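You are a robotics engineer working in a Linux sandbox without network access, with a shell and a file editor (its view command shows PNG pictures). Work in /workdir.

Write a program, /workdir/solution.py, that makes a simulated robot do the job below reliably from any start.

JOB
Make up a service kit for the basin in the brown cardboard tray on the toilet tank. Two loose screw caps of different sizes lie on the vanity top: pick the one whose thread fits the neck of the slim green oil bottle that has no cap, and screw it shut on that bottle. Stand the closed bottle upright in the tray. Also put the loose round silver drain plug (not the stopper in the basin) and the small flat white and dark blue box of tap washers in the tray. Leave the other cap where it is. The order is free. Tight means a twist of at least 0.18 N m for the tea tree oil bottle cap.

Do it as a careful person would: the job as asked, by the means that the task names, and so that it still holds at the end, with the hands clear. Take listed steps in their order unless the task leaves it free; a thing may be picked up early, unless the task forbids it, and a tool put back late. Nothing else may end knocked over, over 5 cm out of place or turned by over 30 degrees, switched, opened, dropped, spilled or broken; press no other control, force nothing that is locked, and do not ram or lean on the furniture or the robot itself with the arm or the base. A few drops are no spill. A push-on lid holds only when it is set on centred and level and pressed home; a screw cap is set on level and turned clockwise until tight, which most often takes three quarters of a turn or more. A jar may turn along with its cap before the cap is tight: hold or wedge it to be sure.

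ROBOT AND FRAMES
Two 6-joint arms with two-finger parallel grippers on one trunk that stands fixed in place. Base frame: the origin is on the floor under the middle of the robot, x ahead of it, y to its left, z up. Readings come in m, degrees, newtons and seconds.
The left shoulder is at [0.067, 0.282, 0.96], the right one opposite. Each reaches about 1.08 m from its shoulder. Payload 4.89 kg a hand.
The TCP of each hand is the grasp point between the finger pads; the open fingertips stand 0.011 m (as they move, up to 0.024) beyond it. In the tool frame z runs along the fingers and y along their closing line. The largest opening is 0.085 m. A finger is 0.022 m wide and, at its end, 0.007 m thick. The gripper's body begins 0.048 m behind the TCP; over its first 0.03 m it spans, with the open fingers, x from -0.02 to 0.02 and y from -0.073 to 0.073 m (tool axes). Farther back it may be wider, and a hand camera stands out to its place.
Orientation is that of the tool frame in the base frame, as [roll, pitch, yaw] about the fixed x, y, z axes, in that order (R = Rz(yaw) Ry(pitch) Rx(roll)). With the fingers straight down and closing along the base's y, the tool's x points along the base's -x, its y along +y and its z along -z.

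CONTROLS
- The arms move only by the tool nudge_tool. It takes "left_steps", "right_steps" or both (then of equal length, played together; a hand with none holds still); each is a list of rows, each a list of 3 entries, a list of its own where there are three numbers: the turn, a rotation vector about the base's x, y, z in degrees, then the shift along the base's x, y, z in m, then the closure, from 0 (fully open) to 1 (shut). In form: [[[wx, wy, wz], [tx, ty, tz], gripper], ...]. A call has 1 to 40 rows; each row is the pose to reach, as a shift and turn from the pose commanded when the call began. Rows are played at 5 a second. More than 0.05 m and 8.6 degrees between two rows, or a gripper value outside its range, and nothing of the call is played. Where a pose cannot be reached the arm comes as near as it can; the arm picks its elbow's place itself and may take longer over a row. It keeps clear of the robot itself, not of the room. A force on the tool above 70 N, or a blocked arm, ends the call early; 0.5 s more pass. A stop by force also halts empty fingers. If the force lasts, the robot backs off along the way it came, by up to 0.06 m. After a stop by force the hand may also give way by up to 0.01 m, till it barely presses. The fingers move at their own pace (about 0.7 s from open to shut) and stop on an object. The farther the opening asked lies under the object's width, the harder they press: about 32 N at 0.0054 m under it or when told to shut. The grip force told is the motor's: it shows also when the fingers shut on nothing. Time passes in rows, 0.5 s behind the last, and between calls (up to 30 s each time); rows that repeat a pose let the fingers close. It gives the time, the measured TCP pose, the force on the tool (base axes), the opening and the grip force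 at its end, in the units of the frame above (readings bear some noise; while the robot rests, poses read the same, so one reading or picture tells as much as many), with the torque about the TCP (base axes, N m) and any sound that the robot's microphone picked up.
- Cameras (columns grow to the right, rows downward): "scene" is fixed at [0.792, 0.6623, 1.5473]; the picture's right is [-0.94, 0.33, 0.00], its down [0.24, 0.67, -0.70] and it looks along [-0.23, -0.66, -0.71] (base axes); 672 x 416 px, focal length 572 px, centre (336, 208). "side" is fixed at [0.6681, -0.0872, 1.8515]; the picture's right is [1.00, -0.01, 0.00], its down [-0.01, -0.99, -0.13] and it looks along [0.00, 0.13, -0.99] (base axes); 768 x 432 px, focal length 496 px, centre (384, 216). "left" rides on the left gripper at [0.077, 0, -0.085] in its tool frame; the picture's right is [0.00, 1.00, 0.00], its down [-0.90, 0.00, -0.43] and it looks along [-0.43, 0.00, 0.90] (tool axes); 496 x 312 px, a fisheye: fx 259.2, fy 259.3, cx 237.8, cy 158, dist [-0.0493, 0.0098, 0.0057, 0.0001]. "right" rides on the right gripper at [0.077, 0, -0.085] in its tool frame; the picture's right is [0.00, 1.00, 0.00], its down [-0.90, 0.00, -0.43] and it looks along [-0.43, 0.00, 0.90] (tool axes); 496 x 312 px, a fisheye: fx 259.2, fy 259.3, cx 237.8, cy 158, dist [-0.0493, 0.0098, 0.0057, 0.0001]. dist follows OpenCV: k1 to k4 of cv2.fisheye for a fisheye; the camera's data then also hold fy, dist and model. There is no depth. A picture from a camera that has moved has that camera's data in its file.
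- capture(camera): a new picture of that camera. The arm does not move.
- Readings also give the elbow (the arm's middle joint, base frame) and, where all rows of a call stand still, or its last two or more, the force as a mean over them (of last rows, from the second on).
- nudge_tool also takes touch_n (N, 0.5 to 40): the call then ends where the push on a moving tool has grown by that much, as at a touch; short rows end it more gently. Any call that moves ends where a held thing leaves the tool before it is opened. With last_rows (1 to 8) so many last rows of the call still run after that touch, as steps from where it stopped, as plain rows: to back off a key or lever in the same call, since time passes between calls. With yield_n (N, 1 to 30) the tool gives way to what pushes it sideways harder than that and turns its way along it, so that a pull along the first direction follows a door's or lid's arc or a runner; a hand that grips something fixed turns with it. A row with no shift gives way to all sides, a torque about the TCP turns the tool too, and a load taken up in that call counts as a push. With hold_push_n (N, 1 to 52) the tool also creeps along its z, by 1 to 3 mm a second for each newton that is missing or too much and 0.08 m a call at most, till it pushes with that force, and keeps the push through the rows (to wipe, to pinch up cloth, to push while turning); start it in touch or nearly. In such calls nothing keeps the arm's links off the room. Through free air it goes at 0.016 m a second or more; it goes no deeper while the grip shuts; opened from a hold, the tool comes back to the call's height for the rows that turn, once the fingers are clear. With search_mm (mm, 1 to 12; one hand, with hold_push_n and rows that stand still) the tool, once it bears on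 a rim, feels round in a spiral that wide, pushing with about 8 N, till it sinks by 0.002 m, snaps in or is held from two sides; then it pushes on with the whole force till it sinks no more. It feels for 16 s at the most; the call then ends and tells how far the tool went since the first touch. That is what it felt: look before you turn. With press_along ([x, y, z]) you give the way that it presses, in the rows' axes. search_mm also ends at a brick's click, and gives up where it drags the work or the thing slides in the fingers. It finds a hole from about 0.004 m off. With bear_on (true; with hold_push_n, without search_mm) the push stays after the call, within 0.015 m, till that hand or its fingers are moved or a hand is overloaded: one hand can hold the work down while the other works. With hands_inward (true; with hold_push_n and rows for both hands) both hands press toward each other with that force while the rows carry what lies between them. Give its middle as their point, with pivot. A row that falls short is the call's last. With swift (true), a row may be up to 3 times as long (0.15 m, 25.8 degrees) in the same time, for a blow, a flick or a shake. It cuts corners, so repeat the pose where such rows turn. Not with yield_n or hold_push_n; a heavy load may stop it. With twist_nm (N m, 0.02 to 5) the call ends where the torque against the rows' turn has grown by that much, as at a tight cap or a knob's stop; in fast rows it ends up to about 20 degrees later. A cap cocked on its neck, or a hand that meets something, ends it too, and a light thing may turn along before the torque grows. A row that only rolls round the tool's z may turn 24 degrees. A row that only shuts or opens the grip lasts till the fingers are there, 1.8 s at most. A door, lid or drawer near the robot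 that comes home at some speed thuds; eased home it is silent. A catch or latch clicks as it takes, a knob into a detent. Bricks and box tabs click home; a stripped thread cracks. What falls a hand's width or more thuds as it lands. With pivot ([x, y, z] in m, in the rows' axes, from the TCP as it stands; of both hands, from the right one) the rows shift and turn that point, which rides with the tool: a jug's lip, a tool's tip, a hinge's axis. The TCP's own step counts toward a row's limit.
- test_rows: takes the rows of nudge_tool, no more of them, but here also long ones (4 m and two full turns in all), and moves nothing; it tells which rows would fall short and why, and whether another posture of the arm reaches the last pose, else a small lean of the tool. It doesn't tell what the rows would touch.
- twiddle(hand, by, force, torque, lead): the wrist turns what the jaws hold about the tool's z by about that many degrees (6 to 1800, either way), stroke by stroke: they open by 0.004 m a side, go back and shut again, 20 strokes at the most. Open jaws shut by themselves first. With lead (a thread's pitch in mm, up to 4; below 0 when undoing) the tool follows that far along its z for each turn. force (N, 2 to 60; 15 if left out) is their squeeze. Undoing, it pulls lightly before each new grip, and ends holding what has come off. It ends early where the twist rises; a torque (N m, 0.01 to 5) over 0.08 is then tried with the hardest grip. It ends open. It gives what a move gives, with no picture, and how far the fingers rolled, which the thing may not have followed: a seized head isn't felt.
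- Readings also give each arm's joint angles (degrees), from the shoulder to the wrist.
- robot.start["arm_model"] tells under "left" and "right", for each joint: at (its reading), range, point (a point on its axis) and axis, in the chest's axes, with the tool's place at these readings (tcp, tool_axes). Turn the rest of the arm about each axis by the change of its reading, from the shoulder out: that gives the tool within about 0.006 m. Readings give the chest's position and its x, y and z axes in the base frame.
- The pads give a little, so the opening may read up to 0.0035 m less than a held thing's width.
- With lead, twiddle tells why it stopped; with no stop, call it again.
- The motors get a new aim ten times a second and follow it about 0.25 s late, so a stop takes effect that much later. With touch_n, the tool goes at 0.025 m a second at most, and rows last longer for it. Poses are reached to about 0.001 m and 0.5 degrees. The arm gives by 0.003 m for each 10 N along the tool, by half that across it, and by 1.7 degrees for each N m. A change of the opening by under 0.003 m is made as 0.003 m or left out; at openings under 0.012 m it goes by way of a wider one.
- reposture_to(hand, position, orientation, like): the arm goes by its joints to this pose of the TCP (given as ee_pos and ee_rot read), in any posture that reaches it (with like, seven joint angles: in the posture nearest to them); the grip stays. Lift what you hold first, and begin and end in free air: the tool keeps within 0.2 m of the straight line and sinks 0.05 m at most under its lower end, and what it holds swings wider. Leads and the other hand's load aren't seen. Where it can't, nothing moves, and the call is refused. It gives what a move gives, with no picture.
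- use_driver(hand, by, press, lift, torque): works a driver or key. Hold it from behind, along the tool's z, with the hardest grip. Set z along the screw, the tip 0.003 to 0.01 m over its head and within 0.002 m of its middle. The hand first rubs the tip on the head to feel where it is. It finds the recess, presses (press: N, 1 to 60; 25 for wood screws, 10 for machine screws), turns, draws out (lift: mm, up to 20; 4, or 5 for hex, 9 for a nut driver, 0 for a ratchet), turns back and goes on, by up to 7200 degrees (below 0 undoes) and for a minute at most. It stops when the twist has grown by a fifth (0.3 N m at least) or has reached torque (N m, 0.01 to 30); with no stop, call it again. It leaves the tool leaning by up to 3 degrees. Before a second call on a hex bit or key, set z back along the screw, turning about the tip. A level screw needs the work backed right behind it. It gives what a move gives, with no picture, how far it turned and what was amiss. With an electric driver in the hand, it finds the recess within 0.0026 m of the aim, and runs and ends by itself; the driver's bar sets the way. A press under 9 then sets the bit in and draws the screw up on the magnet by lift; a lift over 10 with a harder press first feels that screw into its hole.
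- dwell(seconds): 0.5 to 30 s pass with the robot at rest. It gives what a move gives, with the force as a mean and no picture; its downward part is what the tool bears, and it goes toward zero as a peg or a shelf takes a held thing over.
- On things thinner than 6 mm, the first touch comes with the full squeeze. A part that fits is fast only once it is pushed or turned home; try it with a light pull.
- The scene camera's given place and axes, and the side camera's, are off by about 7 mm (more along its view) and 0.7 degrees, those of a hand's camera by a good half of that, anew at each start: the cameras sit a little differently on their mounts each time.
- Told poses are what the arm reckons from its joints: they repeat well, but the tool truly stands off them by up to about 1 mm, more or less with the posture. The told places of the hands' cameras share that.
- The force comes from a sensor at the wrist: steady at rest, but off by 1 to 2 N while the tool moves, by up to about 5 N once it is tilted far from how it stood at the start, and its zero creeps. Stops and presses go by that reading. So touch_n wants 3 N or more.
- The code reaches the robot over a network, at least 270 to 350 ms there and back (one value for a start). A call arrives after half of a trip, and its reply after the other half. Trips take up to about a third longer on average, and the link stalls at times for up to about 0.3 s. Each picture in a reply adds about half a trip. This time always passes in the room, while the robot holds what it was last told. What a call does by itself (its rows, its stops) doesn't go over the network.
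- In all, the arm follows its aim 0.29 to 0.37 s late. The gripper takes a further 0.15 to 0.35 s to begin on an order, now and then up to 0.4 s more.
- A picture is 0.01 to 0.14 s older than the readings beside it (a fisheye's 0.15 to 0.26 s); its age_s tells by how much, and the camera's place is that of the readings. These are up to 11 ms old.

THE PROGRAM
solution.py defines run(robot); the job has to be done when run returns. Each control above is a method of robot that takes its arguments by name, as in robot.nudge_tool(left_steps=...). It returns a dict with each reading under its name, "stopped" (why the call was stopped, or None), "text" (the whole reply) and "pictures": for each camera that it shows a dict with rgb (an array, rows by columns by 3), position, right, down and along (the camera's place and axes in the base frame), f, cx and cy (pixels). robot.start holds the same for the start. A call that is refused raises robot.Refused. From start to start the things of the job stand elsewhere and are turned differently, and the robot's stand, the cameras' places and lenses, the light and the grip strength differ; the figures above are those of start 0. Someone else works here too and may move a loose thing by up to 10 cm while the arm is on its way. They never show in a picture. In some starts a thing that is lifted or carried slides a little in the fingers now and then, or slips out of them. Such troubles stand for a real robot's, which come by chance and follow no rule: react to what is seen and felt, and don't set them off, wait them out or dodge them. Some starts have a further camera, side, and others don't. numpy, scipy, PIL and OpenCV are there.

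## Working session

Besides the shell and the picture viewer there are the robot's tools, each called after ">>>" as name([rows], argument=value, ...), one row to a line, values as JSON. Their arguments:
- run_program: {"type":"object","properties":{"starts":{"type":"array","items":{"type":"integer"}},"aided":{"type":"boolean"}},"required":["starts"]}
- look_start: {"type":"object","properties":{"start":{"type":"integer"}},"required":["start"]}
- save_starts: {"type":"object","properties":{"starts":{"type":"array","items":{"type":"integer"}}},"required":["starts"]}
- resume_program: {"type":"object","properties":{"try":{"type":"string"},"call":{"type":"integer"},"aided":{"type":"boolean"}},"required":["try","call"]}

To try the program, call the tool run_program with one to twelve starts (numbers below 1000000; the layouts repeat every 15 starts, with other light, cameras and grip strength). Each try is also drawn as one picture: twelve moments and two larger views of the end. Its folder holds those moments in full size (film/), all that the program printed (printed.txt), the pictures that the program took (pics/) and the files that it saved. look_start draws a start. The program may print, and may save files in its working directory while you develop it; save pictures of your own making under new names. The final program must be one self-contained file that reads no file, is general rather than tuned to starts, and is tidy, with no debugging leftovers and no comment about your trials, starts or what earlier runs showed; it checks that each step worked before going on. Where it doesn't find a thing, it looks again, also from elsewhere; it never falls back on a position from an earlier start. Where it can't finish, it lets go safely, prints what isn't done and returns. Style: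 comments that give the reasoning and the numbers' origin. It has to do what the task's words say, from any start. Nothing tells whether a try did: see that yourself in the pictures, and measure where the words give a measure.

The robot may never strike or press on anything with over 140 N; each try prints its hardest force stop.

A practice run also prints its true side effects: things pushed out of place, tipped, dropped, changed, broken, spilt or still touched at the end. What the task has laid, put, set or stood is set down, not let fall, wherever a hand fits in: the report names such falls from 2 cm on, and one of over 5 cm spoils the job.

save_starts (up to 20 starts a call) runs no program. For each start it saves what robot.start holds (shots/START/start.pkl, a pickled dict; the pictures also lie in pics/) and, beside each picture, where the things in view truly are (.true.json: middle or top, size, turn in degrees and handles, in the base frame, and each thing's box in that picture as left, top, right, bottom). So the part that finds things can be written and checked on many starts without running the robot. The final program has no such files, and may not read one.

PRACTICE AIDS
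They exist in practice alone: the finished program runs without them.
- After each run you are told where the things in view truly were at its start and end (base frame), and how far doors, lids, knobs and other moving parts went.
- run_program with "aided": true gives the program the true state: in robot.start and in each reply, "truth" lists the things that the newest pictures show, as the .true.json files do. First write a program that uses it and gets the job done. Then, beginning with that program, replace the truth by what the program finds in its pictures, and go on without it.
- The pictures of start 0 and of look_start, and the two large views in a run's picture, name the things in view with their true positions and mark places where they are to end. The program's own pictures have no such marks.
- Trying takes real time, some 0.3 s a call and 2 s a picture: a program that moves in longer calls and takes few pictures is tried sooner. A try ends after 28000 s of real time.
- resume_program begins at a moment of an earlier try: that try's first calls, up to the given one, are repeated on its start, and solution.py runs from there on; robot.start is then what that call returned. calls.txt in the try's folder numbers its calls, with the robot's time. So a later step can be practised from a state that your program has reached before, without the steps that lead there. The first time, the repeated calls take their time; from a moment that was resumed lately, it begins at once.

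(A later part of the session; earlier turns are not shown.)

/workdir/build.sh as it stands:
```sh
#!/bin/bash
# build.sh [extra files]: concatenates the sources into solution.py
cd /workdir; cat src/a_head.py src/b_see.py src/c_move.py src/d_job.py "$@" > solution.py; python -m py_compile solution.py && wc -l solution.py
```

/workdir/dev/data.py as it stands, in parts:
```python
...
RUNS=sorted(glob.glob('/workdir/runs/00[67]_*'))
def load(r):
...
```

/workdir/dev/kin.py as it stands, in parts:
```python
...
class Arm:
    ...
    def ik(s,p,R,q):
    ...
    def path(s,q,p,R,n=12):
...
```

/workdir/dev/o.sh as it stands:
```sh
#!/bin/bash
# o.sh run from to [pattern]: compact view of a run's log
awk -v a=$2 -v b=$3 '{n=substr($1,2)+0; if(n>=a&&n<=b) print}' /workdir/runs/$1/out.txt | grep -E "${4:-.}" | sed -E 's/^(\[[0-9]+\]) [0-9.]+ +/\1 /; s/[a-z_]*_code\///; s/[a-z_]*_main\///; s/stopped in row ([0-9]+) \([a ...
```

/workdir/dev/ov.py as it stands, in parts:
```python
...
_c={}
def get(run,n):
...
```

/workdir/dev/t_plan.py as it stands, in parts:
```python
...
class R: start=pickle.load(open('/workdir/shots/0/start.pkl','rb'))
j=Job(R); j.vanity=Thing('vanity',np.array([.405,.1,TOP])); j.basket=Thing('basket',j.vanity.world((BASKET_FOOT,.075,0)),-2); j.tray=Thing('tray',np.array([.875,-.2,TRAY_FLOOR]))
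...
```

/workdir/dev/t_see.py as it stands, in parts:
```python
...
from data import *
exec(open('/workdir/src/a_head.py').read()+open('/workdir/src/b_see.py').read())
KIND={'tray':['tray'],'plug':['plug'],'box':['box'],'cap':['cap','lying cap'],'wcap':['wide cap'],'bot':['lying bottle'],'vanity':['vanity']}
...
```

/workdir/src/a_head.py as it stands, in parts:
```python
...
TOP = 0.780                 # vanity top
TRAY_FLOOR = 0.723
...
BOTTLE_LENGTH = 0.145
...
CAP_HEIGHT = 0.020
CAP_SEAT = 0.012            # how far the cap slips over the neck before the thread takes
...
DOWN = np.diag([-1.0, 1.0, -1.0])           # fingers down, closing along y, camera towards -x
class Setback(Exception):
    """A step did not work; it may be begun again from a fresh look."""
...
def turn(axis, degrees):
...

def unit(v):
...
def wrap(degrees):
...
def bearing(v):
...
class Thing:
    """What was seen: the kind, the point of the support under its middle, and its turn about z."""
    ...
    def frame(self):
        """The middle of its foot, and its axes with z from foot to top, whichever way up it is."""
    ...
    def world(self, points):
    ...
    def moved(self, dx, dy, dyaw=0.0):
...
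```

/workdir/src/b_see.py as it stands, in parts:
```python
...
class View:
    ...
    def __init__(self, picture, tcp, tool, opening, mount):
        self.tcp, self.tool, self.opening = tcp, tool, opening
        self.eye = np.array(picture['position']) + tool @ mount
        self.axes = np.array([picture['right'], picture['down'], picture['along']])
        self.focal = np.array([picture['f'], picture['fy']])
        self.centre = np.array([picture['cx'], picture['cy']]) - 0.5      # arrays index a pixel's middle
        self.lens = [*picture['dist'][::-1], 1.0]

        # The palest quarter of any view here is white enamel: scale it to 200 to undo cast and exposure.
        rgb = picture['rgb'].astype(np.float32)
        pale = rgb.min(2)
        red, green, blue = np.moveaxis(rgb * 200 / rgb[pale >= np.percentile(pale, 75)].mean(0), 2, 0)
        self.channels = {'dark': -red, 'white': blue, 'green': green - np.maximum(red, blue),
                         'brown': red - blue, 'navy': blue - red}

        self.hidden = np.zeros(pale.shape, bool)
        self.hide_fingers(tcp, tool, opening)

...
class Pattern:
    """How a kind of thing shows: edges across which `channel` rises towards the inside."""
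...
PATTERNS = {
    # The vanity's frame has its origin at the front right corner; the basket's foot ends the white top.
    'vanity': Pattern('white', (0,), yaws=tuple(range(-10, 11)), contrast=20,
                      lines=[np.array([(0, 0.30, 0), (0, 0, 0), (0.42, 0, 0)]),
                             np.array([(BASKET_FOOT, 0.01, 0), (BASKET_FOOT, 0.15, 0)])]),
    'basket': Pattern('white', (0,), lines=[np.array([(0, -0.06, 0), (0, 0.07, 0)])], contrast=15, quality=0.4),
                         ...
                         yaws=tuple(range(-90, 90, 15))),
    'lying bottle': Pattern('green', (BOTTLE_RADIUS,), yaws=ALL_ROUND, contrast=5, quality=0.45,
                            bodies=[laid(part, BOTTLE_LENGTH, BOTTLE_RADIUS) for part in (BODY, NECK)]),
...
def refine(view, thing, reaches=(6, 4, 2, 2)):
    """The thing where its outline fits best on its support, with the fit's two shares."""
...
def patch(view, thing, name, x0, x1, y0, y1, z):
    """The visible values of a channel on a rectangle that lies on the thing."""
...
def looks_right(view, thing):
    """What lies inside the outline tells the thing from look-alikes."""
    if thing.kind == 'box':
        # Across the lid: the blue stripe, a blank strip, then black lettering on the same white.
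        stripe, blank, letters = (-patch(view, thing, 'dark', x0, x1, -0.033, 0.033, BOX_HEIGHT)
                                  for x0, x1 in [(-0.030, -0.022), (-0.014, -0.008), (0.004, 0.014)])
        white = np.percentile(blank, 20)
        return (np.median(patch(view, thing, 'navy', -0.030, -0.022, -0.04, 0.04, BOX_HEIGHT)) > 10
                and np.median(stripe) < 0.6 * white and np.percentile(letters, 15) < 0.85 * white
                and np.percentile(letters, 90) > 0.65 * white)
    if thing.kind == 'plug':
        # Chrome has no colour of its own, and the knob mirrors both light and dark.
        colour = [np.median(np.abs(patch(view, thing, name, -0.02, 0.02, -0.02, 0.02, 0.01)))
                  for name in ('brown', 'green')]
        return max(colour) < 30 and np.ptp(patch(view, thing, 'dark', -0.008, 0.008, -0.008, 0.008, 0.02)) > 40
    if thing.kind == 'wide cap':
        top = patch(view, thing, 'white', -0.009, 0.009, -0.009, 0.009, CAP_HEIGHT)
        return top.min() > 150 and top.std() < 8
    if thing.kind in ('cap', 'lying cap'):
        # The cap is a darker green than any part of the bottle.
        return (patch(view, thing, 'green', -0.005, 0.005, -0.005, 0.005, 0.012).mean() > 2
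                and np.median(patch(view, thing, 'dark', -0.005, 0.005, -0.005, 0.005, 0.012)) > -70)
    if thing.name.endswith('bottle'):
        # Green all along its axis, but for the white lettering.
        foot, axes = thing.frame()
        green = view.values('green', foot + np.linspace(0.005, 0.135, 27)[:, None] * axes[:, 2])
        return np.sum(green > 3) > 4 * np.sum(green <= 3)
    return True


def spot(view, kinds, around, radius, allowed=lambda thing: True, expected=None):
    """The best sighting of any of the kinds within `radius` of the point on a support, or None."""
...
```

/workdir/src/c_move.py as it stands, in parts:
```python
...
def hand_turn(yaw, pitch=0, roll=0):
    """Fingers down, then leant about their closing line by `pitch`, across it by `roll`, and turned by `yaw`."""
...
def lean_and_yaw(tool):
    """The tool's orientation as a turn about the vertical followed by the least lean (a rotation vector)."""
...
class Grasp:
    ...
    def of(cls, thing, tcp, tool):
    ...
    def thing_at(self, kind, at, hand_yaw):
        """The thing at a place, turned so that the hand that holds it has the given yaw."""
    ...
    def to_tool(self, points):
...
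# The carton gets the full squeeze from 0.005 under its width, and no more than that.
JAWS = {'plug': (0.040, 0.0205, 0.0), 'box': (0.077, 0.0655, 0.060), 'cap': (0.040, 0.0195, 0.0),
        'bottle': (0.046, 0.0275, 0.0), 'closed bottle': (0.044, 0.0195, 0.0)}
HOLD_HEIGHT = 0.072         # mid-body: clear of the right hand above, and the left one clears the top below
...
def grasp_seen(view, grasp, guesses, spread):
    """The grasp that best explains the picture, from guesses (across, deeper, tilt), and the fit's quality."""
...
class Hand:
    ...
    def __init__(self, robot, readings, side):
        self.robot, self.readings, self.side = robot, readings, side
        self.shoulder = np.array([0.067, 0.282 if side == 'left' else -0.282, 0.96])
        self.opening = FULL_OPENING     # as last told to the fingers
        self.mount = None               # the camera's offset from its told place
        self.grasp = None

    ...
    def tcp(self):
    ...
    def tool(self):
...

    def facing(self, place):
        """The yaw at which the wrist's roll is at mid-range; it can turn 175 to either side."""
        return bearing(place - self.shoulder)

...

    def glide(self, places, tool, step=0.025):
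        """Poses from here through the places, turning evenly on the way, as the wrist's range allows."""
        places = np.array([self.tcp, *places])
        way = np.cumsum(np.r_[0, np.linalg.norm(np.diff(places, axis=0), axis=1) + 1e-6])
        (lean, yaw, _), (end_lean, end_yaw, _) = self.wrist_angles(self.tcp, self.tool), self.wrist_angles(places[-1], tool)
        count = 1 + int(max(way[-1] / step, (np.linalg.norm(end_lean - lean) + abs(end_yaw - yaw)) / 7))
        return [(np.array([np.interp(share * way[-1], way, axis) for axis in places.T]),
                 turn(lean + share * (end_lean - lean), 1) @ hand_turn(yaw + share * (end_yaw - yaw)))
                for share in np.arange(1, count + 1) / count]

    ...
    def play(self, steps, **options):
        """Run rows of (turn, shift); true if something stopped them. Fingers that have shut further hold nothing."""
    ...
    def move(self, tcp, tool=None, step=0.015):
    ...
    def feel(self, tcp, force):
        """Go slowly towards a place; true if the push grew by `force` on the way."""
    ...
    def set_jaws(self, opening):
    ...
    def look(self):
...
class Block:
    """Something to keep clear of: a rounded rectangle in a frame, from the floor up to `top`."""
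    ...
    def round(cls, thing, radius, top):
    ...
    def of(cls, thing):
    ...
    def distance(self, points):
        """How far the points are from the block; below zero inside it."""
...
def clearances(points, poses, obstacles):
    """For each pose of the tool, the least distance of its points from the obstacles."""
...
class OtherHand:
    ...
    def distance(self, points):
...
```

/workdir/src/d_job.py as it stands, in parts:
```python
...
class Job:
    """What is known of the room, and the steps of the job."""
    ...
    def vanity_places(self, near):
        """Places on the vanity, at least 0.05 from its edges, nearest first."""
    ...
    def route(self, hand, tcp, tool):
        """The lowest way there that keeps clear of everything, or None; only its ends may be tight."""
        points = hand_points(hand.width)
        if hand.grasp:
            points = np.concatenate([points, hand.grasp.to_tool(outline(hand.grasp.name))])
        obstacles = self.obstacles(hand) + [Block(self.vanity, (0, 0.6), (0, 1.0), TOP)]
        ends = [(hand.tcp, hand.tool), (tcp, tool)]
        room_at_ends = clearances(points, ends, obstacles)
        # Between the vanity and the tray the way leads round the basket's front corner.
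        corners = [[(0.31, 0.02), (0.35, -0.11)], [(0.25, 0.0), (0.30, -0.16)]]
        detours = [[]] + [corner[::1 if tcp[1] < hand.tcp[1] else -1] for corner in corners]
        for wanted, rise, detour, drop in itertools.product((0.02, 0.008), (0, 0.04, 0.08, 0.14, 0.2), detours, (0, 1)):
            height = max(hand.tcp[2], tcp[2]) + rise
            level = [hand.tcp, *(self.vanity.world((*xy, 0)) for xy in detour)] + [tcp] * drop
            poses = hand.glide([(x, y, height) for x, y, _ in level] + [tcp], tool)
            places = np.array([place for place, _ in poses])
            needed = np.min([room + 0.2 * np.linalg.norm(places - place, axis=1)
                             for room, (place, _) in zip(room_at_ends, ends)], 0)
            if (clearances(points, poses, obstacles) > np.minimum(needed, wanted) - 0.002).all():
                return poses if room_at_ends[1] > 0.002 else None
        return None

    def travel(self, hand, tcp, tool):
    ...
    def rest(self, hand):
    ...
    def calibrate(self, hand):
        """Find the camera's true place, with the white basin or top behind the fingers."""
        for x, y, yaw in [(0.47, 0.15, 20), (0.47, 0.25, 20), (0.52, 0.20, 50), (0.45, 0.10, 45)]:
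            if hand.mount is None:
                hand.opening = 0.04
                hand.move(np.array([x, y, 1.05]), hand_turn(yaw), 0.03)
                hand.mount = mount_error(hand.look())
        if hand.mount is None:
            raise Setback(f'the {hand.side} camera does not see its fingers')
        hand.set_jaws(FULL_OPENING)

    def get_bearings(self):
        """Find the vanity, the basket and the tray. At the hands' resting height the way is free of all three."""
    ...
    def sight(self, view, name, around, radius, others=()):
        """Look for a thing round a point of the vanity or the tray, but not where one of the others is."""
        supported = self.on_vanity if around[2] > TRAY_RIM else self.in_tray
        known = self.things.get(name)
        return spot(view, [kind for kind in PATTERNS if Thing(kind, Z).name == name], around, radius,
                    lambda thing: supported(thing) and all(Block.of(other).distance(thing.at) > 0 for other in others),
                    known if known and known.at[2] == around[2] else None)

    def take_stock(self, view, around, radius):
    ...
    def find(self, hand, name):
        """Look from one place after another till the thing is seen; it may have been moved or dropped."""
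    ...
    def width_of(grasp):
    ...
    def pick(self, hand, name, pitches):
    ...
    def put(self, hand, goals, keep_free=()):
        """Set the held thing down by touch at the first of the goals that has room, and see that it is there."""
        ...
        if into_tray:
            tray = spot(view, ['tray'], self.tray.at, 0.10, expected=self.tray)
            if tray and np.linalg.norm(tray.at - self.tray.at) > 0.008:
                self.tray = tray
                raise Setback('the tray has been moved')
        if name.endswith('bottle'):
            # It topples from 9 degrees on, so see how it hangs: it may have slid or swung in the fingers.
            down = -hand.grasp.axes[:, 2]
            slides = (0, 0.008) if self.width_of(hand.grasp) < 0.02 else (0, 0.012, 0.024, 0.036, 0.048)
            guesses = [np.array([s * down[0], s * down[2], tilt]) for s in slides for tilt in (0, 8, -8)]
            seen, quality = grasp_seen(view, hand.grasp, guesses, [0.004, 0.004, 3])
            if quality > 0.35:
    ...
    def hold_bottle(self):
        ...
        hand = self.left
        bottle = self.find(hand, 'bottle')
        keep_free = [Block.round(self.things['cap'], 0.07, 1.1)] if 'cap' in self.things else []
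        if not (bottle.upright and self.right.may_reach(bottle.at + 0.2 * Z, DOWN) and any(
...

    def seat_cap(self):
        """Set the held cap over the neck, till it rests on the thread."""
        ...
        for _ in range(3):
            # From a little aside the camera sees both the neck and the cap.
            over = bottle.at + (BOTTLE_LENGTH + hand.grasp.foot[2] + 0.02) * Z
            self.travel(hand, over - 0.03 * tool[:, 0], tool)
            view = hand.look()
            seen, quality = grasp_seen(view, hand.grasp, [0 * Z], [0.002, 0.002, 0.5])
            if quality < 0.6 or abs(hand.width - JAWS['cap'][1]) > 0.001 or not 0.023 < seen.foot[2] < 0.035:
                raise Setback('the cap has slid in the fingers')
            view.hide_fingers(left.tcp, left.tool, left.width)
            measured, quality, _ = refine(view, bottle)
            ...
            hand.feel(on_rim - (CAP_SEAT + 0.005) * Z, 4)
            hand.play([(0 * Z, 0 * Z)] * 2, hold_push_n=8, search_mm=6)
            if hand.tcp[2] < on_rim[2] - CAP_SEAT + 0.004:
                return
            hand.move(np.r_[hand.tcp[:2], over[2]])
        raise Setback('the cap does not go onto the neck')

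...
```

View /workdir/dev/v.png

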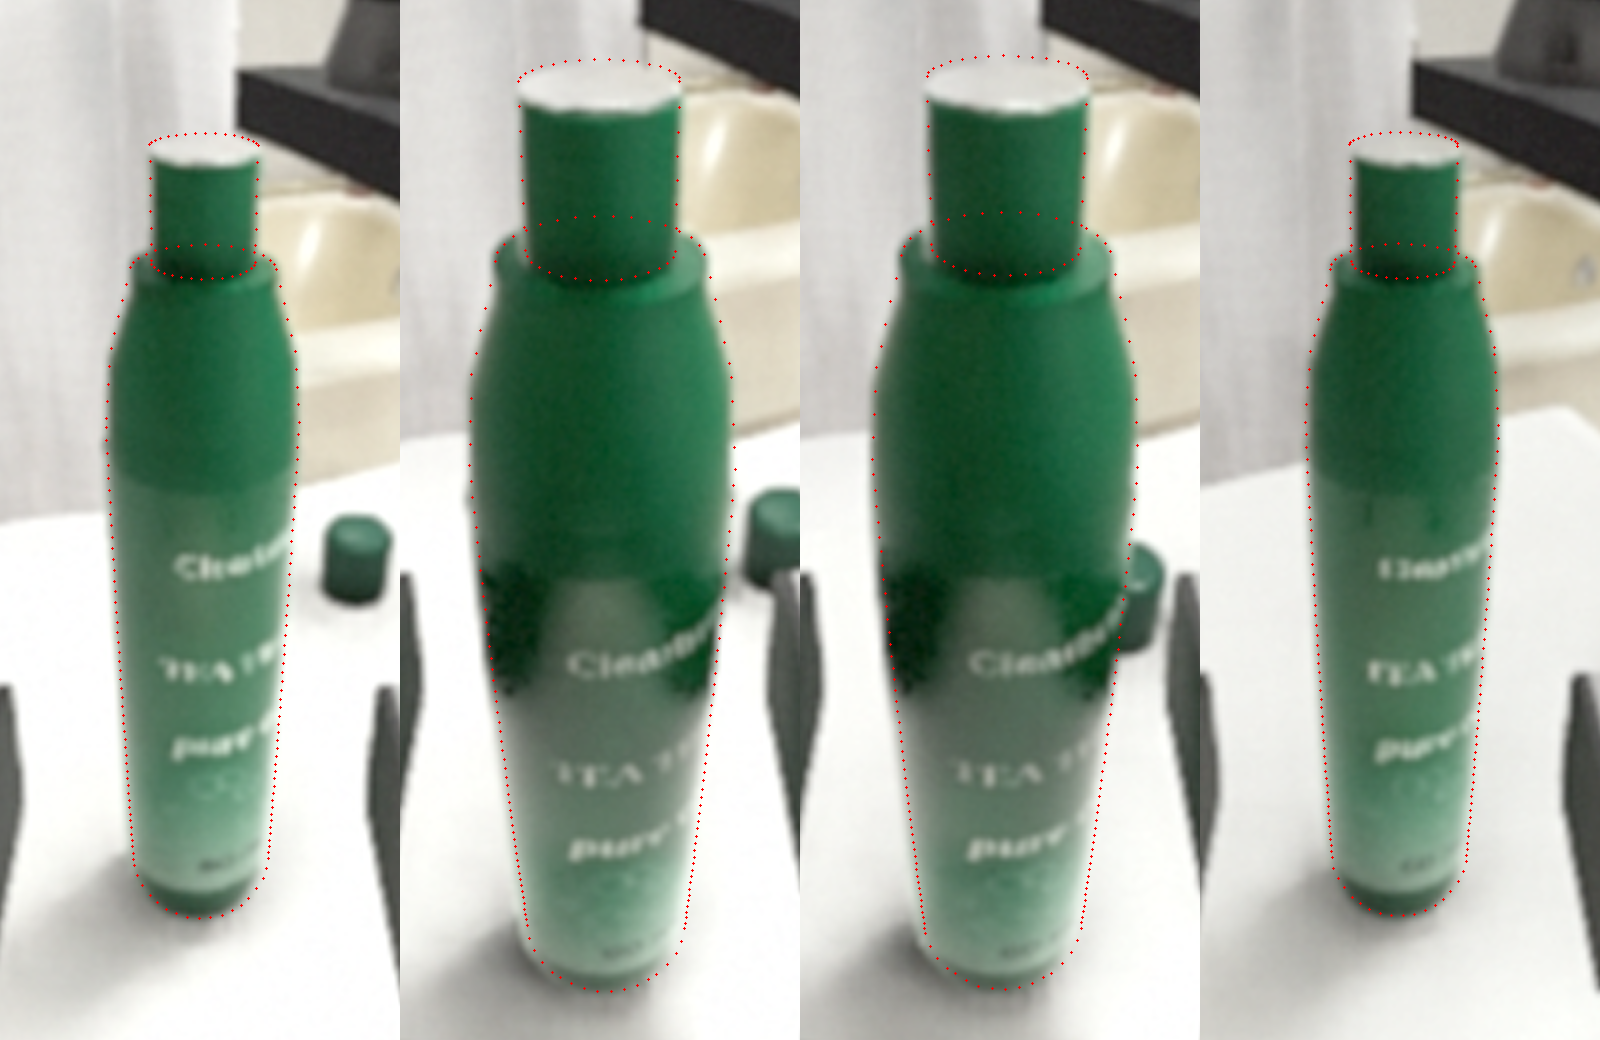

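```bash
cd /workdir; cat > /tmp/a.py <<'E'
exec(open('/workdir/dev/ov.py').read())
import collections
S=[]
for r in ['013_start0']+[x.split('/')[-1] for x in RUNS if '006_start2' not in x]:
    get(r,0); L=_c[r][0]
    for n,e in enumerate(L):
        t=e['T'].get('bot')
        if not t: continue
        z=t['foot_top_z'][0]; lev=TOP if abs(z-TOP)<.0015 else TRAY_FLOOR if abs(z-TRAY_FLOOR)<.0015 else None
        if lev is None: continue
        kind='lying bottle' if t['tilt']==90 else 'bottle' if lev==TOP else 'closed bottle'
        if t['tilt'] not in (0,90): continue
        e,v=get(r,n); th=Thing(kind,np.r_[t['centre'][:2],lev],t['yaw']-90)
        if refine(v,th)[2]<0.6: continue
        d=np.linalg.norm(th.at-e['p'])
        S.append((v,th,(kind,'near' if d<0.16 else 'far')))
for k in (0,0.1,0.2,0.35):
    o=collections.defaultdict(list)
    for v,th,key in S:
        if 'g0' not in v.channels: v.channels['g0']=v.channels['green']
        v.channels['green']=v.channels['g0']+k*v.channels['dark']
        t,q,vis=refine(v,th.moved(.002,-.001)); w=unit((th.at-v.eye)*[1,1,0]); d=1000*(t.at-th.at)
        o[key].append([q,d@w,np.linalg.norm(d)])
    print(k,*[f'{a[0][:7]}/{a[1]} n{len(x)} q{np.mean(x,0)[0]:.2f}/{np.min(x,0)[0]:.2f} b{np.mean(x,0)[1]:.1f} e{np.mean(x,0)[2]:.1f}/{np.max(x,0)[2]:.1f} |' for a,x in sorted(o.items())])
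E
python /tmp/a.py
```

```text
Traceback (most recent call last):
  File "/tmp/a.py", line 5, in <module>
    get(r,0); L=_c[r][0]
    ~~~^^^^^
  File "<string>", line 13, in get
  File "<string>", line 170, in __init__
ValueError: matmul: Input operand 1 does not have enough dimensions (has 0, gufunc core with signature (n?,k),(k,m?)->(n?,m?) requires 1)
```

```bash
cd /workdir; sed -i 's/abs(e\[.w.\]-0.04)<0.002/abs(e["w"]-0.042)<0.005/' dev/ov.py; python /tmp/a.py
```

```text
0 bottle/far n7 q0.38/0.06 b-0.5 e2.0/3.1 | bottle/near n18 q0.43/0.05 b-1.3 e1.6/4.7 | closed /far n26 q0.75/0.52 b0.9 e1.3/3.0 | closed /near n6 q0.56/0.48 b0.2 e1.0/1.4 | lying b/far n43 q0.82/0.75 b0.3 e1.6/3.5 | lying b/near n61 q0.72/0.51 b0.5 e1.0/2.5 |
0.1 bottle/far n7 q0.56/0.36 b0.1 e1.5/2.2 | bottle/near n18 q0.55/0.08 b-1.9 e2.0/3.8 | closed /far n26 q0.76/0.53 b0.7 e1.2/2.7 | closed /near n6 q0.58/0.48 b1.3 e1.4/2.0 | lying b/far n43 q0.84/0.75 b0.3 e1.5/3.5 | lying b/near n61 q0.82/0.73 b0.6 e1.1/2.9 |
0.2 bottle/far n7 q0.59/0.38 b0.1 e1.5/2.3 | bottle/near n18 q0.57/0.11 b-1.7 e2.0/3.6 | closed /far n26 q0.74/0.49 b0.6 e1.2/2.6 | closed /near n6 q0.60/0.53 b1.4 e1.5/2.1 | lying b/far n43 q0.85/0.75 b0.3 e1.5/3.5 | lying b/near n61 q0.83/0.75 b0.7 e1.2/3.3 |
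0.35 bottle/far n7 q0.61/0.45 b0.0 e1.5/2.3 | bottle/near n18 q0.58/0.14 b-1.6 e1.9/2.9 | closed /far n26 q0.72/0.52 b0.6 e1.2/2.6 | closed /near n6 q0.60/0.53 b1.5 e1.5/2.2 | lying b/far n43 q0.86/0.77 b0.4 e1.5/3.5 | lying b/near n61 q0.83/0.74 b0.7 e1.2/3.5 |
```

```bash
cd /workdir; python - <<'E'
p='/workdir/src/b_see.py'; s=open(p).read()
s=s.replace('''                         'brown': red - blue, 'navy': blue - red}
''','''                         'brown': red - blue, 'navy': blue - red}
        # The bottle's glossy label loses its colour at the edges, but stays darker than the top.
        self.channels['deep green'] = self.channels['green'] - 0.2 * red
''')
s=s.replace("Pattern('green',","Pattern('deep green',")
s=s.replace('''        # The cap is a darker green than any part of the bottle.
        return (patch(view, thing, 'green', -0.005, 0.005, -0.005, 0.005, 0.012).mean() > 2
                and np.median(patch(view, thing, 'dark', -0.005, 0.005, -0.005, 0.005, 0.012)) > -70)
''','''        # Dark green, but for a highlight.
        green, dark = (patch(view, thing, name, -0.005, 0.005, -0.005, 0.005, 0.012) for name in ('green', 'dark'))
        return green.mean() > 2 and np.percentile(dark, 85) > -70
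''')
open(p,'w').write(s)

p='/workdir/src/c_move.py'; s=open(p).read()
s=s.replace("'cap': (0.040, 0.0195, 0.0)","'cap': (0.040, 0.020, 0.0)").replace("'closed bottle': (0.044, 0.0195, 0.0)","'closed bottle': (0.044, 0.020, 0.0)")
open(p,'w').write(s)

p='/workdir/src/d_job.py'; s=open(p).read()
s=s.replace("[(0.47, 0.15, 20), (0.47, 0.25, 20), (0.52, 0.20, 50), (0.45, 0.10, 45)]","[(0.47, 0.25, 25), (0.47, 0.15, 45), (0.47, 0.30, 0), (0.45, 0.10, 20)]")
s=s.replace("if self.width_of(hand.grasp) < 0.02 else","if self.width_of(hand.grasp) < 0.025 else")
s=s.replace('''            # From a little aside the camera sees both the neck and the cap.
            over = bottle.at + (BOTTLE_LENGTH + hand.grasp.foot[2] + 0.02) * Z
            self.travel(hand, over - 0.03 * tool[:, 0], tool)
            view = hand.look()
            seen, quality = grasp_seen(view, hand.grasp, [0 * Z], [0.002, 0.002, 0.5])
            if quality < 0.6 or abs(hand.width - JAWS['cap'][1]) > 0.001 or not 0.023 < seen.foot[2] < 0.035:
                raise Setback('the cap has slid in the fingers')
''','''            # From a little aside the camera sees both the cap and, against the white top, the neck.
            over = bottle.at + (BOTTLE_LENGTH + hand.grasp.foot[2] + 0.02) * Z
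            self.travel(hand, over + 0.045 * tool[:, 1], tool)
            view = hand.look()
            seen, quality = grasp_seen(view, hand.grasp, [0 * Z], [0.0002, 0.003, 0.1])
            if quality < 0.4 or abs(hand.width - JAWS['cap'][1]) > 0.0013 or not 0.024 < seen.foot[2] < 0.037:
                raise Setback('the cap has slid in the fingers')
''')
s=s.replace('''            hand.play([(0 * Z, 0 * Z)] * 2, hold_push_n=8, search_mm=6)
            if hand.tcp[2] < on_rim[2] - CAP_SEAT + 0.004:
                return
''','''            touched = hand.tcp[2]
            hand.play([(0 * Z, 0 * Z)] * 2, hold_push_n=8, search_mm=6)
            if hand.tcp[2] < max(touched, on_rim[2]) - CAP_SEAT + 0.004:
                return
''')
s=s.replace('''    def seat_cap(self):''','''    def turn_cap(self, kind=None):
        """Bring the cap a quarter turn nearer to standing on its open end, and to where both hands have room."""
        hand = self.right
        self.pick(hand, 'cap', (35, -35))
        grasp = hand.grasp
        kind = kind or ('lying cap' if grasp.kind == 'upturned cap' else 'cap')
        if grasp.kind != 'lying cap':
            # It is round: count its turn so that it will lie with the hand above it.
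            grasp = replace(grasp, axes=grasp.axes @ turn(Z, bearing(grasp.axes[2])))
        if kind != grasp.kind:
            # The hand turns by 75 degrees only, which keeps its camera off the top; the cap tips the rest.
            up_now, up_then = (grasp.axes @ Thing(k, Z).frame()[1][2] for k in (grasp.kind, kind))
            swing = turn(unit(np.cross(up_then, up_now)), 15)
            middle = grasp.to_tool(CAP_HEIGHT / 2 * Z)
            grasp = replace(grasp, foot=middle + swing @ (grasp.foot - middle), axes=swing @ grasp.axes)
        hand.grasp = replace(grasp, kind=kind)
        yaw = lean_and_yaw(hand.tool)[1]
        self.put(hand, (hand.grasp.thing_at(kind, place, yaw + more)
                        for place in self.vanity_places(self.vanity.world((0.08, 0.06, 0)))
                        for more in (0, 45, -45, 90, -90, 135, -135, 180)), self.keep_free('bottle'))

    def keep_free(self, name):
        """The room round a thing that a hand will need for taking it."""
        return [Block.round(self.things[name], 0.065, 1.1)] if name in self.things else []

    def seat_cap(self):''')
s=s.replace("keep_free = [Block.round(self.things['cap'], 0.07, 1.1)] if 'cap' in self.things else []","keep_free = self.keep_free('cap')")
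s=s.replace('''        return spot(view, [kind for kind in PATTERNS if Thing(kind, Z).name == name], around, radius,
                    lambda thing: supported(thing) and all(Block.of(other).distance(thing.at) > 0 for other in others),
                    known if known and known.at[2] == around[2] else None)
''','''        thing = spot(view, [kind for kind in PATTERNS if Thing(kind, Z).name == name], around, radius,
                     lambda thing: supported(thing) and all(Block.of(other).distance(thing.at) > 0 for other in others),
                     known if known and known.at[2] == around[2] else None)
        if thing and known and thing.kind == known.kind == 'lying cap' and abs(wrap(thing.yaw - known.yaw)) > 90:
            thing = thing.moved(0, 0, 180)          # its two ends look alike
        return thing
''')
open(p,'w').write(s)
E
python dev/t_see.py bot,cap | cut -c1-220
cat > dev/exp1.py <<'E'


def experiment(robot):
    job = Job(robot); hand = job.right
    job.get_bearings()
    # height of the basin rim, by touch
    hand.set_jaws(0.0)
    for xy in [(0.305, 0.165), (0.305, 0.185), (0.305, 0.20), (0.30, 0.12)]:
        job.travel(hand, job.vanity.world((*xy, 0.065)), hand_turn(40))
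        hand.feel(job.vanity.world((*xy, 0.015)), 4); print('rim', xy, hand.tcp[2] - 0.024 - TOP); hand.look()
        hand.move(job.vanity.world((*xy, 0.065)))
    hand.set_jaws(0.04)
    job.find(hand, 'cap')
    PATTERNS['upturned cap'] = PATTERNS['cap']
    def views():
        c = job.things['cap'].at
        for back, dz, yaw in [(0, 0.073, 45), (0.05, 0.073, 45), (0, 0.073, -30)]:
            t = hand_turn(yaw)
            try:
                job.travel(hand, c + dz * Z - back * t[:, 0], t); hand.look()
            except Setback as e: print(e)
    views()
    for kind in ('lying cap', 'upturned cap'):
        try:
            job.turn_cap(kind)
        except Setback as e:
            print(e)
        print(job.things.get('cap'))
        views()
E
./build.sh dev/tail.py dev/exp1.py
```

```text
bot survey 11 mean [-0.12 -0.91 -0.03  0.87  1.  ] sd [1.4  1.12 0.31] minq [0.85 1.  ] t0.2 []
bot rsurvey 11 mean [-0.31  0.55 -0.09  0.85  0.97] sd [0.94 1.46 0.33] minq [0.82 0.74] t0.2 []
bot survey2 12 mean [ 0.42 -0.71 -0.06  0.87  1.  ] sd [1.32 0.89 0.3 ] minq [0.85 1.  ] t0.2 []
bot bot 12 mean [ 0.29 -0.42 -0.01  0.84  1.  ] sd [0.75 0.39 0.27] minq [0.8 1. ] t0.2 []
bot bot2 11 mean [ 0.27 -0.42 -0.06  0.83  1.  ] sd [0.71 0.36 0.26] minq [0.78 1.  ] t0.2 []
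bot cal0 11 mean [ 1.58 -0.57 -0.05  0.81  1.  ] sd [1.49 0.71 0.27] minq [0.78 1.  ] t0.2 []
bot cal1 11 mean [ 0.21 -0.96 -0.11  0.84  0.75] sd [1.04 0.91 0.36] minq [0.82 0.67] t0.2 []
cap survey 11 mean [-0.12 -0.59  0.    0.96  1.  ] sd [1.38 1.08 0.  ] minq [0.85 1.  ] t0.1 []
cap rsurvey 10 mean [-0.28  0.36  0.    0.97  1.  ] sd [0.84 1.47 0.  ] minq [0.83 1.  ] t0.1 [('start2', 4, None, 0.96, 0.68, True)]
cap survey2 12 mean [ 0.25 -0.28  0.    0.94  1.  ] sd [1.17 0.99 0.  ] minq [0.85 1.  ] t0.1 []
cap bot 12 mean [ 0.17 -0.22  0.    0.87  1.  ] sd [0.62 0.38 0.  ] minq [0.79 1.  ] t0.1 []
cap bot2 12 mean [ 0.14 -0.21  0.    0.86  1.  ] sd [0.47 0.29 0.  ] minq [0.78 1.  ] t0.1 []
cap cap0 11 mean [ 0.15 -0.11  0.    1.    1.  ] sd [0.85 0.84 0.  ] minq [1. 1.] t0.1 []
cap cap 11 mean [0.15 0.2  0.   1.   1.  ] sd [0.27 0.44 0.  ] minq [0.96 1.  ] t0.1 []
cap cap2 11 mean [0.14 0.36 0.   0.99 1.  ] sd [0.28 0.54 0.  ] minq [0.97 1.  ] t0.1 []
1327 solution.py
```

```bash
cd /workdir; python - <<'E'
p='/workdir/src/d_job.py'; s=open(p).read()
s=s.replace('''        kind = kind or ('lying cap' if grasp.kind == 'upturned cap' else 'cap')
''','''        top_in_hand = grasp.axes[2, 2] < 0
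        kind = kind or ('lying cap' if grasp.kind == 'upturned cap' else 'cap' if top_in_hand else 'upturned cap')
''')
open(p,'w').write(s)
p='/workdir/dev/exp1.py'; s=open(p).read()
s=s.replace("    PATTERNS['upturned cap'] = PATTERNS['cap']\n","")
s=s.replace('''    for kind in ('lying cap', 'upturned cap'):
''','''    for kind in ('lying cap', None):
        if not kind: job.things['cap'] = job.things['cap'].moved(0, 0, 180)
''')
open(p,'w').write(s)
E
./build.sh dev/tail.py dev/exp1.py
```

```text
1328 solution.py
```

>>> resume_program(try="013_start0", call=105, aided=true)

```text
start 0: the program crashed; ended at 234 s after 14 calls; force stops 0; side effects: none; picture: runs/014_start0/film.png
truly, at the start (base frame, m): tea tree oil bottle middle [0.508, 0.18, 0.794], turned -90.0 degrees; plug middle [0.647, 0.173, 0.793], turned 110.0 degrees; bulb tray top [0.875, -0.2, 0.723], turned -90.0 degrees; tap washer box middle [0.765, 0.18, 0.792], turned -90.0 degrees; mouthwash bottle cap middle [0.46, 0.24, 0.79], turned -90.0 degrees; tea tree oil bottle cap middle [0.48, 0.15, 0.79], turned -90.0 degrees; nail remover bottle cap middle [0.856, 0.181, 0.906], turned -90.0 degrees; serum bottle cap middle [0.887, 0.178, 0.947], turned -90.0 degrees; face wash tube middle [0.863, 0.242, 0.869], turned -98.0 degrees; body mist can cap middle [0.926, 0.255, 1.011], turned -110.0 degrees; body mist can button middle [0.926, 0.255, 1.011], slid to -0.0 (shut 0.0, open 0.003); body mist can cap middle [0.928, 0.212, 1.006], turned -110.0 degrees; body mist can button middle [0.928, 0.212, 1.009], slid to -0.0 (shut 0.0, open 0.003); nail remover bottle middle [0.856, 0.181, 0.847], turned -90.0 degrees; soap dispenser pump middle [0.919, 0.358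, 0.925], slid to -0.0 (shut 0.0, open 0.014); argan oil bottle cap middle [0.866, 0.092, 0.941], turned -90.0 degrees
truly, at the end (base frame, m): tea tree oil bottle middle [0.561, 0.219, 0.852], turned -173.0 degrees; plug middle [0.88, -0.286, 0.737], turned 72.0 degrees; bulb tray top [0.875, -0.2, 0.723], turned -90.0 degrees; tap washer box middle [0.876, -0.12, 0.736], turned -89.0 degrees; nail remover bottle middle [0.856, 0.181, 0.847], turned -90.0 degrees; face wash tube middle [0.863, 0.242, 0.869], turned -98.0 degrees; nail remover bottle cap middle [0.856, 0.181, 0.906], turned -90.0 degrees; serum bottle middle [0.887, 0.178, 0.87], turned -90.0 degrees; toiletry basket middle [0.899, 0.171, 0.839], turned -88.0 degrees; serum bottle cap middle [0.887, 0.178, 0.947], turned -90.0 degrees; argan oil bottle middle [0.866, 0.092, 0.872], turned -90.0 degrees; body mist can middle [0.928, 0.212, 0.892], turned -110.0 degrees; body mist can middle [0.926, 0.255, 0.893], turned -110.0 degrees; argan oil bottle cap middle [0.866, 0.092, 0.941], turned -90.0 degrees; tea tree oil bottle cap middle [0.503, 0.159, 0.79], turned 61.0 degrees; hair oil bottle middle [0.933, 0.16, 0.894], turned -105.0 degrees
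truly, parts that move: body mist can button slides from 0 (shut) to 3 (open) mm: -0 at the start, -0 to -0 on the way, -0 at the end; soap dispenser pump slides from 0 (shut) to 14 (open) mm: -0 at the start, -0 to -0 on the way, -0 at the end; right tip-out tray turns from 0 (shut) to 42 (open) degrees: -0 at the start, -0 to -0 on the way, -0 at the end; basin cold tap turns from 0 (shut) to 80 (open) degrees: 0 at the start, 0 to 0 on the way, 0 at the end; basin stopper slides from 0 (shut) to 10 (open) mm: 0 at the start, 0 to 0 on the way, 0 at the end; flush lever turns from 0 (shut) to 35 (open) degrees: -0 at the start, -0 to -0 on the way, -0 at the end
Traceback (most recent call last):
  File "solution.py", line 1294, in run
    g.get('experiment', _run)(spy)
    ~~~~~~~~~~~~~~~~~~~~~~~~~^^^^^
  File "solution.py", line 1308, in experiment
    job.travel(hand, job.vanity.world((*xy, 0.065)), hand_turn(40))
    ~~~~~~~~~~^^^^^^^^^^^^^^^^^^^^^^^^^^^^^^^^^^^^^^^^^^^^^^^^^^^^^
  File "solution.py", line 839, in travel
    hand.follow(poses)
    ~~~~~~~~~~~^^^^^^^
  File "solution.py", line 676, in follow
    raise Setback(f'the {self.side} hand fell short')
<run_path>.Setback: the right hand fell short
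```

```bash
cd /workdir; dev/o.sh 014_start0 9 20 | head -12; cat dev/exp1.py
```

```text
[9] r experiment n4  p[0.4701,0.1497,1.0501] r[179.8,-0.2,179.8] w0.0851 F[0.9,0.7,-0.5] Tz0.0 j43.3 
[10] pic#2 right experiment
[10] spot vanity: vanity [0.4035,0.0978,0.78] 1 q[1.0,1.0]
[11] r experiment/travel n18  p[0.7481,-0.197,0.9804] r[179.8,-0.3,-180.0] w0.0851 F[0.2,0.3,-0.4] Tz-0.01 j7.3 
[12] pic#3 right experiment
[12] spot tray: tray [0.8765,-0.1978,0.723] 1 q[0.7,0.8] err[1.5,2.2]
[13] r experiment/set_jaws n1  p[0.7478,-0.1967,0.9796] r[179.9,-0.2,-179.8] w0.0 F[0.4,0.4,-0.3] Tz0.0 j7.1 
[14] r experiment/travel n20  p[0.7088,0.2261,0.8568] r[-179.8,0.2,-143.3] w0.0 F[0.6,-0.3,-0.4] Tz0.0 j-0.2 
[14] Traceback (most recent call last):
[14] cpu 1


def experiment(robot):
    job = Job(robot); hand = job.right
    job.get_bearings()
    # height of the basin rim, by touch
    hand.set_jaws(0.0)
    for xy in [(0.305, 0.165), (0.305, 0.185), (0.305, 0.20), (0.30, 0.12)]:
        job.travel(hand, job.vanity.world((*xy, 0.065)), hand_turn(40))
        hand.feel(job.vanity.world((*xy, 0.015)), 4); print('rim', xy, hand.tcp[2] - 0.024 - TOP); hand.look()
        hand.move(job.vanity.world((*xy, 0.065)))
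    hand.set_jaws(0.04)
    job.find(hand, 'cap')
    def views():
        c = job.things['cap'].at
        for back, dz, yaw in [(0, 0.073, 45), (0.05, 0.073, 45), (0, 0.073, -30)]:
            t = hand_turn(yaw)
            try:
                job.travel(hand, c + dz * Z - back * t[:, 0], t); hand.look()
            except Setback as e: print(e)
    views()
    for kind in ('lying cap', None):
        if not kind: job.things['cap'] = job.things['cap'].moved(0, 0, 180)
        try:
            job.turn_cap(kind)
        except Setback as e:
            print(e)
        print(job.things.get('cap'))
        views()
```

```bash
cd /workdir; cat > /tmp/a.py <<'E'
import sys; sys.path.insert(0,'/workdir/dev')
from kin import *
np.set_printoptions(precision=4,suppress=True,linewidth=150)
st=pickle.load(open('/workdir/shots/0/start.pkl','rb')); A=Arm(st,'right')
print(A.pt,A.ax,A.tcp,A.rng.T)
for y in(-0.3,-0.2,-0.15,0,0.15,0.25,0.3):
  o=[]
  for z in (0.81,0.88,0.93,0.98,1.03):
    q,_=A.path(A.at,np.array([0.5,y,z]),DOWN); x=0.5
    while True:
        q2,e=A.ik(np.array([x+0.005,y,z]),DOWN,q)
        if e>5e-4: break
        q=q2; x+=0.005
    o.append((round(x,3),round(float(np.linalg.norm([x-0.067,y+0.282,z+0.25-0.96])),3)))
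  print(y,o)
E
python /tmp/a.py
python - <<'E'
p='/workdir/dev/exp1.py'; s=open(p).read()
s=s.replace("    hand.set_jaws(0.0)\n","    job.find(hand, 'cap')\n    hand.set_jaws(0.0)\n")
s=s.replace("job.travel(hand, job.vanity.world((*xy, 0.065)), hand_turn(40))","job.travel(hand, job.vanity.world((*xy, 0.065)), hand_turn(0, -15))")
s=s.replace("(0.305, 0.165), (0.305, 0.185), (0.305, 0.20), (0.30, 0.12)","(0.28, 0.165), (0.28, 0.19), (0.28, 0.12)")
open(p,'w').write(s)
E
./build.sh dev/tail.py dev/exp1.py
```

```text
[[ 0.0598 -0.42    0.96  ]
 [ 0.018  -0.2885  0.96  ]
 [ 0.1255 -0.3918  1.379 ]
 [ 0.4893 -0.276   1.2901]
 [ 0.4508 -0.155   1.2901]
 [ 0.5461 -0.1246  1.1902]] [[ 0.      0.      1.    ]
 [-0.3031  0.953   0.    ]
 [-0.3031  0.953   0.    ]
 [ 0.3031 -0.953   0.    ]
 [-0.953  -0.3031 -0.0003]
 [ 0.0001  0.0008 -1.    ]] [ 0.5461 -0.1245  1.0481] [[-170.  -95.    2.  -66. -170. -175.]
 [ 170.  112.  164.  273.  170.  175.]]
-0.3 [(0.97, 0.909), (0.96, 0.909), (0.95, 0.91), (0.935, 0.909), (0.915, 0.907)]
-0.2 [(0.95, 0.892), (0.94, 0.893), (0.93, 0.894), (0.915, 0.894), (0.895, 0.891)]
-0.15 [(0.94, 0.889), (0.925, 0.885), (0.915, 0.886), (0.9, 0.886), (0.88, 0.884)]
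0 [(0.88, 0.866), (0.865, 0.863), (0.85, 0.861), (0.835, 0.862), (0.815, 0.861)]
0.15 [(0.78, 0.84), (0.77, 0.842), (0.755, 0.842), (0.735, 0.84), (0.71, 0.838)]
0.25 [(0.69, 0.825), (0.675, 0.826), (0.655, 0.823), (0.635, 0.824), (0.605, 0.822)]
0.3 [(0.635, 0.819), (0.615, 0.817), (0.595, 0.816), (0.57, 0.815), (0.54, 0.815)]
1329 solution.py
```

>>> resume_program(try="013_start0", call=105, aided=true)

```text
start 0: the program crashed; ended at 238 s after 16 calls; force stops 0; side effects: none; picture: runs/015_start0/film.png
truly, at the start (base frame, m): tea tree oil bottle middle [0.508, 0.18, 0.794], turned -90.0 degrees; plug middle [0.647, 0.173, 0.793], turned 110.0 degrees; bulb tray top [0.875, -0.2, 0.723], turned -90.0 degrees; tap washer box middle [0.765, 0.18, 0.792], turned -90.0 degrees; mouthwash bottle cap middle [0.46, 0.24, 0.79], turned -90.0 degrees; tea tree oil bottle cap middle [0.48, 0.15, 0.79], turned -90.0 degrees; nail remover bottle cap middle [0.856, 0.181, 0.906], turned -90.0 degrees; serum bottle cap middle [0.887, 0.178, 0.947], turned -90.0 degrees; face wash tube middle [0.863, 0.242, 0.869], turned -98.0 degrees; body mist can cap middle [0.926, 0.255, 1.011], turned -110.0 degrees; body mist can button middle [0.926, 0.255, 1.011], slid to -0.0 (shut 0.0, open 0.003); body mist can cap middle [0.928, 0.212, 1.006], turned -110.0 degrees; body mist can button middle [0.928, 0.212, 1.009], slid to -0.0 (shut 0.0, open 0.003); nail remover bottle middle [0.856, 0.181, 0.847], turned -90.0 degrees; soap dispenser pump middle [0.919, 0.358, 0.925], slid to -0.0 (shut 0.0, open 0.014); argan oil bottle cap middle [0.866, 0.092, 0.941], turned -90.0 degrees
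truly, at the end (base frame, m): tea tree oil bottle middle [0.561, 0.219, 0.852], turned -173.0 degrees; plug middle [0.88, -0.286, 0.737], turned 72.0 degrees; bulb tray top [0.875, -0.2, 0.723], turned -90.0 degrees; tap washer box middle [0.876, -0.12, 0.736], turned -89.0 degrees; nail remover bottle cap middle [0.856, 0.181, 0.906], turned -90.0 degrees; serum bottle cap middle [0.887, 0.178, 0.947], turned -90.0 degrees; face wash tube middle [0.863, 0.242, 0.869], turned -98.0 degrees; body mist can cap middle [0.926, 0.255, 1.011], turned -110.0 degrees; body mist can button middle [0.926, 0.255, 1.011], slid to -0.0 (shut 0.0, open 0.003); argan oil bottle cap middle [0.866, 0.092, 0.941], turned -90.0 degrees; nail remover bottle middle [0.856, 0.181, 0.847], turned -90.0 degrees; body mist can cap middle [0.928, 0.212, 1.006], turned -110.0 degrees; body mist can button middle [0.928, 0.212, 1.009], slid to -0.0 (shut 0.0, open 0.003); tea tree oil bottle cap middle [0.503, 0.159, 0.79], turned 61.0 degrees; serum bottle middle [0.887, 0.178, 0.87], turned -90.0 degrees; hair oil bottle cap middle [0.933, 0.16, 0.999], turned -105.0 degrees
truly, parts that move: body mist can button slides from 0 (shut) to 3 (open) mm: -0 at the start, -0 to -0 on the way, -0 at the end; soap dispenser pump slides from 0 (shut) to 14 (open) mm: -0 at the start, -0 to -0 on the way, -0 at the end; right tip-out tray turns from 0 (shut) to 42 (open) degrees: -0 at the start, -0 to -0 on the way, -0 at the end; basin cold tap turns from 0 (shut) to 80 (open) degrees: 0 at the start, 0 to 0 on the way, 0 at the end; basin stopper slides from 0 (shut) to 10 (open) mm: 0 at the start, 0 to 0 on the way, 0 at the end; flush lever turns from 0 (shut) to 35 (open) degrees: -0 at the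 start, -0 to -0 on the way, -0 at the end
Traceback (most recent call last):
  File "solution.py", line 1294, in run
    g.get('experiment', _run)(spy)
    ~~~~~~~~~~~~~~~~~~~~~~~~~^^^^^
  File "solution.py", line 1309, in experiment
    job.travel(hand, job.vanity.world((*xy, 0.065)), hand_turn(0, -15))
    ~~~~~~~~~~^^^^^^^^^^^^^^^^^^^^^^^^^^^^^^^^^^^^^^^^^^^^^^^^^^^^^^^^^
  File "solution.py", line 839, in travel
    hand.follow(poses)
    ~~~~~~~~~~~^^^^^^^
  File "solution.py", line 676, in follow
    raise Setback(f'the {self.side} hand fell short')
<run_path>.Setback: the right hand fell short
```

```bash
cd /workdir; dev/o.sh 015_start0 15 17 | head -12; python - <<'E'
p='/workdir/src/c_move.py'; s=open(p).read()
s=s.replace('''        self.shoulder = np.array([0.067, 0.282 if side == 'left' else -0.282, 0.96])
''','''        self.base = np.array([0.060, 0.420 if side == 'left' else -0.420, 0.960])       # on the first joint's axis
''')
a=s.index("    def facing(self, place):"); b=s.index("    def glide(")
s=s[:a]+'''    # The arm's lengths below are those of robot.start['arm_model'].

    def facing(self, place):
        """The way the arm points with its wrist there, 0.133 beside its plane: the yaw at which the roll is zero."""
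        way = place - self.base
        return bearing(way) + np.sign(self.base[1]) * np.degrees(np.arcsin(0.133 / np.hypot(*way[:2])))

    def wrist_angles(self, tcp, tool):
        """The lean and the yaw, the latter counted within the wrist's range of 175 to either side."""
        lean, yaw = lean_and_yaw(tool)
        middle = self.facing(tcp - 0.242 * tool[:, 2])
        return lean, middle + wrap(yaw - middle)

    def may_reach(self, tcp, tool):
        """A quick sieve before asking the robot: upper arm and forearm together are 0.817 long."""
        wrist = tcp - 0.242 * tool[:, 2]
        middle = self.facing(wrist)
        plane = turn(Z, middle)
        out, _, up = (wrist - 0.1 * unit(np.cross(tool[:, 2], plane[:, 1]) + 1e-9) - self.base) @ plane
        return np.hypot(out, up) < 0.810 and abs(wrap(lean_and_yaw(tool)[1] - middle)) < 168

'''+s[b:]
s=s.replace("(lean, yaw, _), (end_lean, end_yaw, _) =","(lean, yaw), (end_lean, end_yaw) =")
open(p,'w').write(s)
p='/workdir/src/d_job.py'; s=open(p).read()
s=s.replace('''        room_at_ends = clearances(points, ends, obstacles)
''','''        room_at_ends = clearances(points, ends, obstacles)
        if room_at_ends[1] < 0.002 or not hand.may_reach(tcp, tool):
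            return None
''')
s=s.replace('''            if (clearances(points, poses, obstacles) > np.minimum(needed, wanted) - 0.002).all():
                return poses if room_at_ends[1] > 0.002 else None
''','''            if (all(hand.may_reach(*pose) for pose in poses[2:])
                    and (clearances(points, poses, obstacles) > np.minimum(needed, wanted) - 0.002).all()):
                return poses
''')
open(p,'w').write(s)
p='/workdir/dev/exp1.py'; s=open(p).read()
s=s.replace("hand_turn(0, -15)","hand_turn(35, -22)").replace("hand.tcp[2] - 0.024 - TOP","hand.tcp[2] - TOP")
s=s.replace('''        job.travel(hand, job.vanity.world((*xy, 0.065)), hand_turn(35, -22))
''','''        try: job.travel(hand, job.vanity.world((*xy, 0.065)), hand_turn(35, -22))
        except Setback as e: print(e); continue
''')
open(p,'w').write(s)
E
cat > /tmp/a.py <<'E'
import sys; sys.path.insert(0,'/workdir/dev')
from t_plan import *
import kin
rng=np.random.default_rng(0)
for h,hand in(('right',j.right),('left',j.left)):
    A=kin.Arm(R.start,h); res={}
    for k in range(250):
        p=np.array([rng.uniform(.45,.92),rng.uniform(-.3,.32) if h=='right' else rng.uniform(0.05,.4),rng.uniform(.76,1.0)])
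        T_=hand_turn(hand.facing(p)+rng.uniform(-160,160),rng.uniform(-45,45)) if h=='right' or k%2 else hand_turn(rng.uniform(40,90),80)
        q=A.at.copy(); bad=0
        for pp,tt in hand.glide([p],T_,0.05): q,e=A.ik(pp,tt,q)
        key=(bool(hand.may_reach(p,T_)),bool(e<5e-4)); res[key]=res.get(key,0)+1
        if key==(True,False): print(h,p,lean_and_yaw(T_),q.round(),round(e,4))
    print(h,res)
E
python /tmp/a.py | cut -c1-200| tail -20; ./build.sh dev/tail.py dev/exp1.py
```

```text
[15] r experiment/set_jaws n1  p[0.5228,0.1595,1.0198] r[179.9,0.3,-169.9] w0.0 F[0.9,-0.1,-0.5] Tz-0.01 j30.9 
[16] r experiment/travel n15  p[0.6536,0.247,1.0191] r[-179.4,6.8,-174.1] w0.0 F[-0.2,0.5,-0.7] Tz-0.02 j34.8 
[16] Traceback (most recent call last):
[16] cpu 2
right {(True, True): 190, (False, False): 52, (False, True): 8}
left {(True, True): 214, (False, False): 32, (False, True): 4}
1340 solution.py
```

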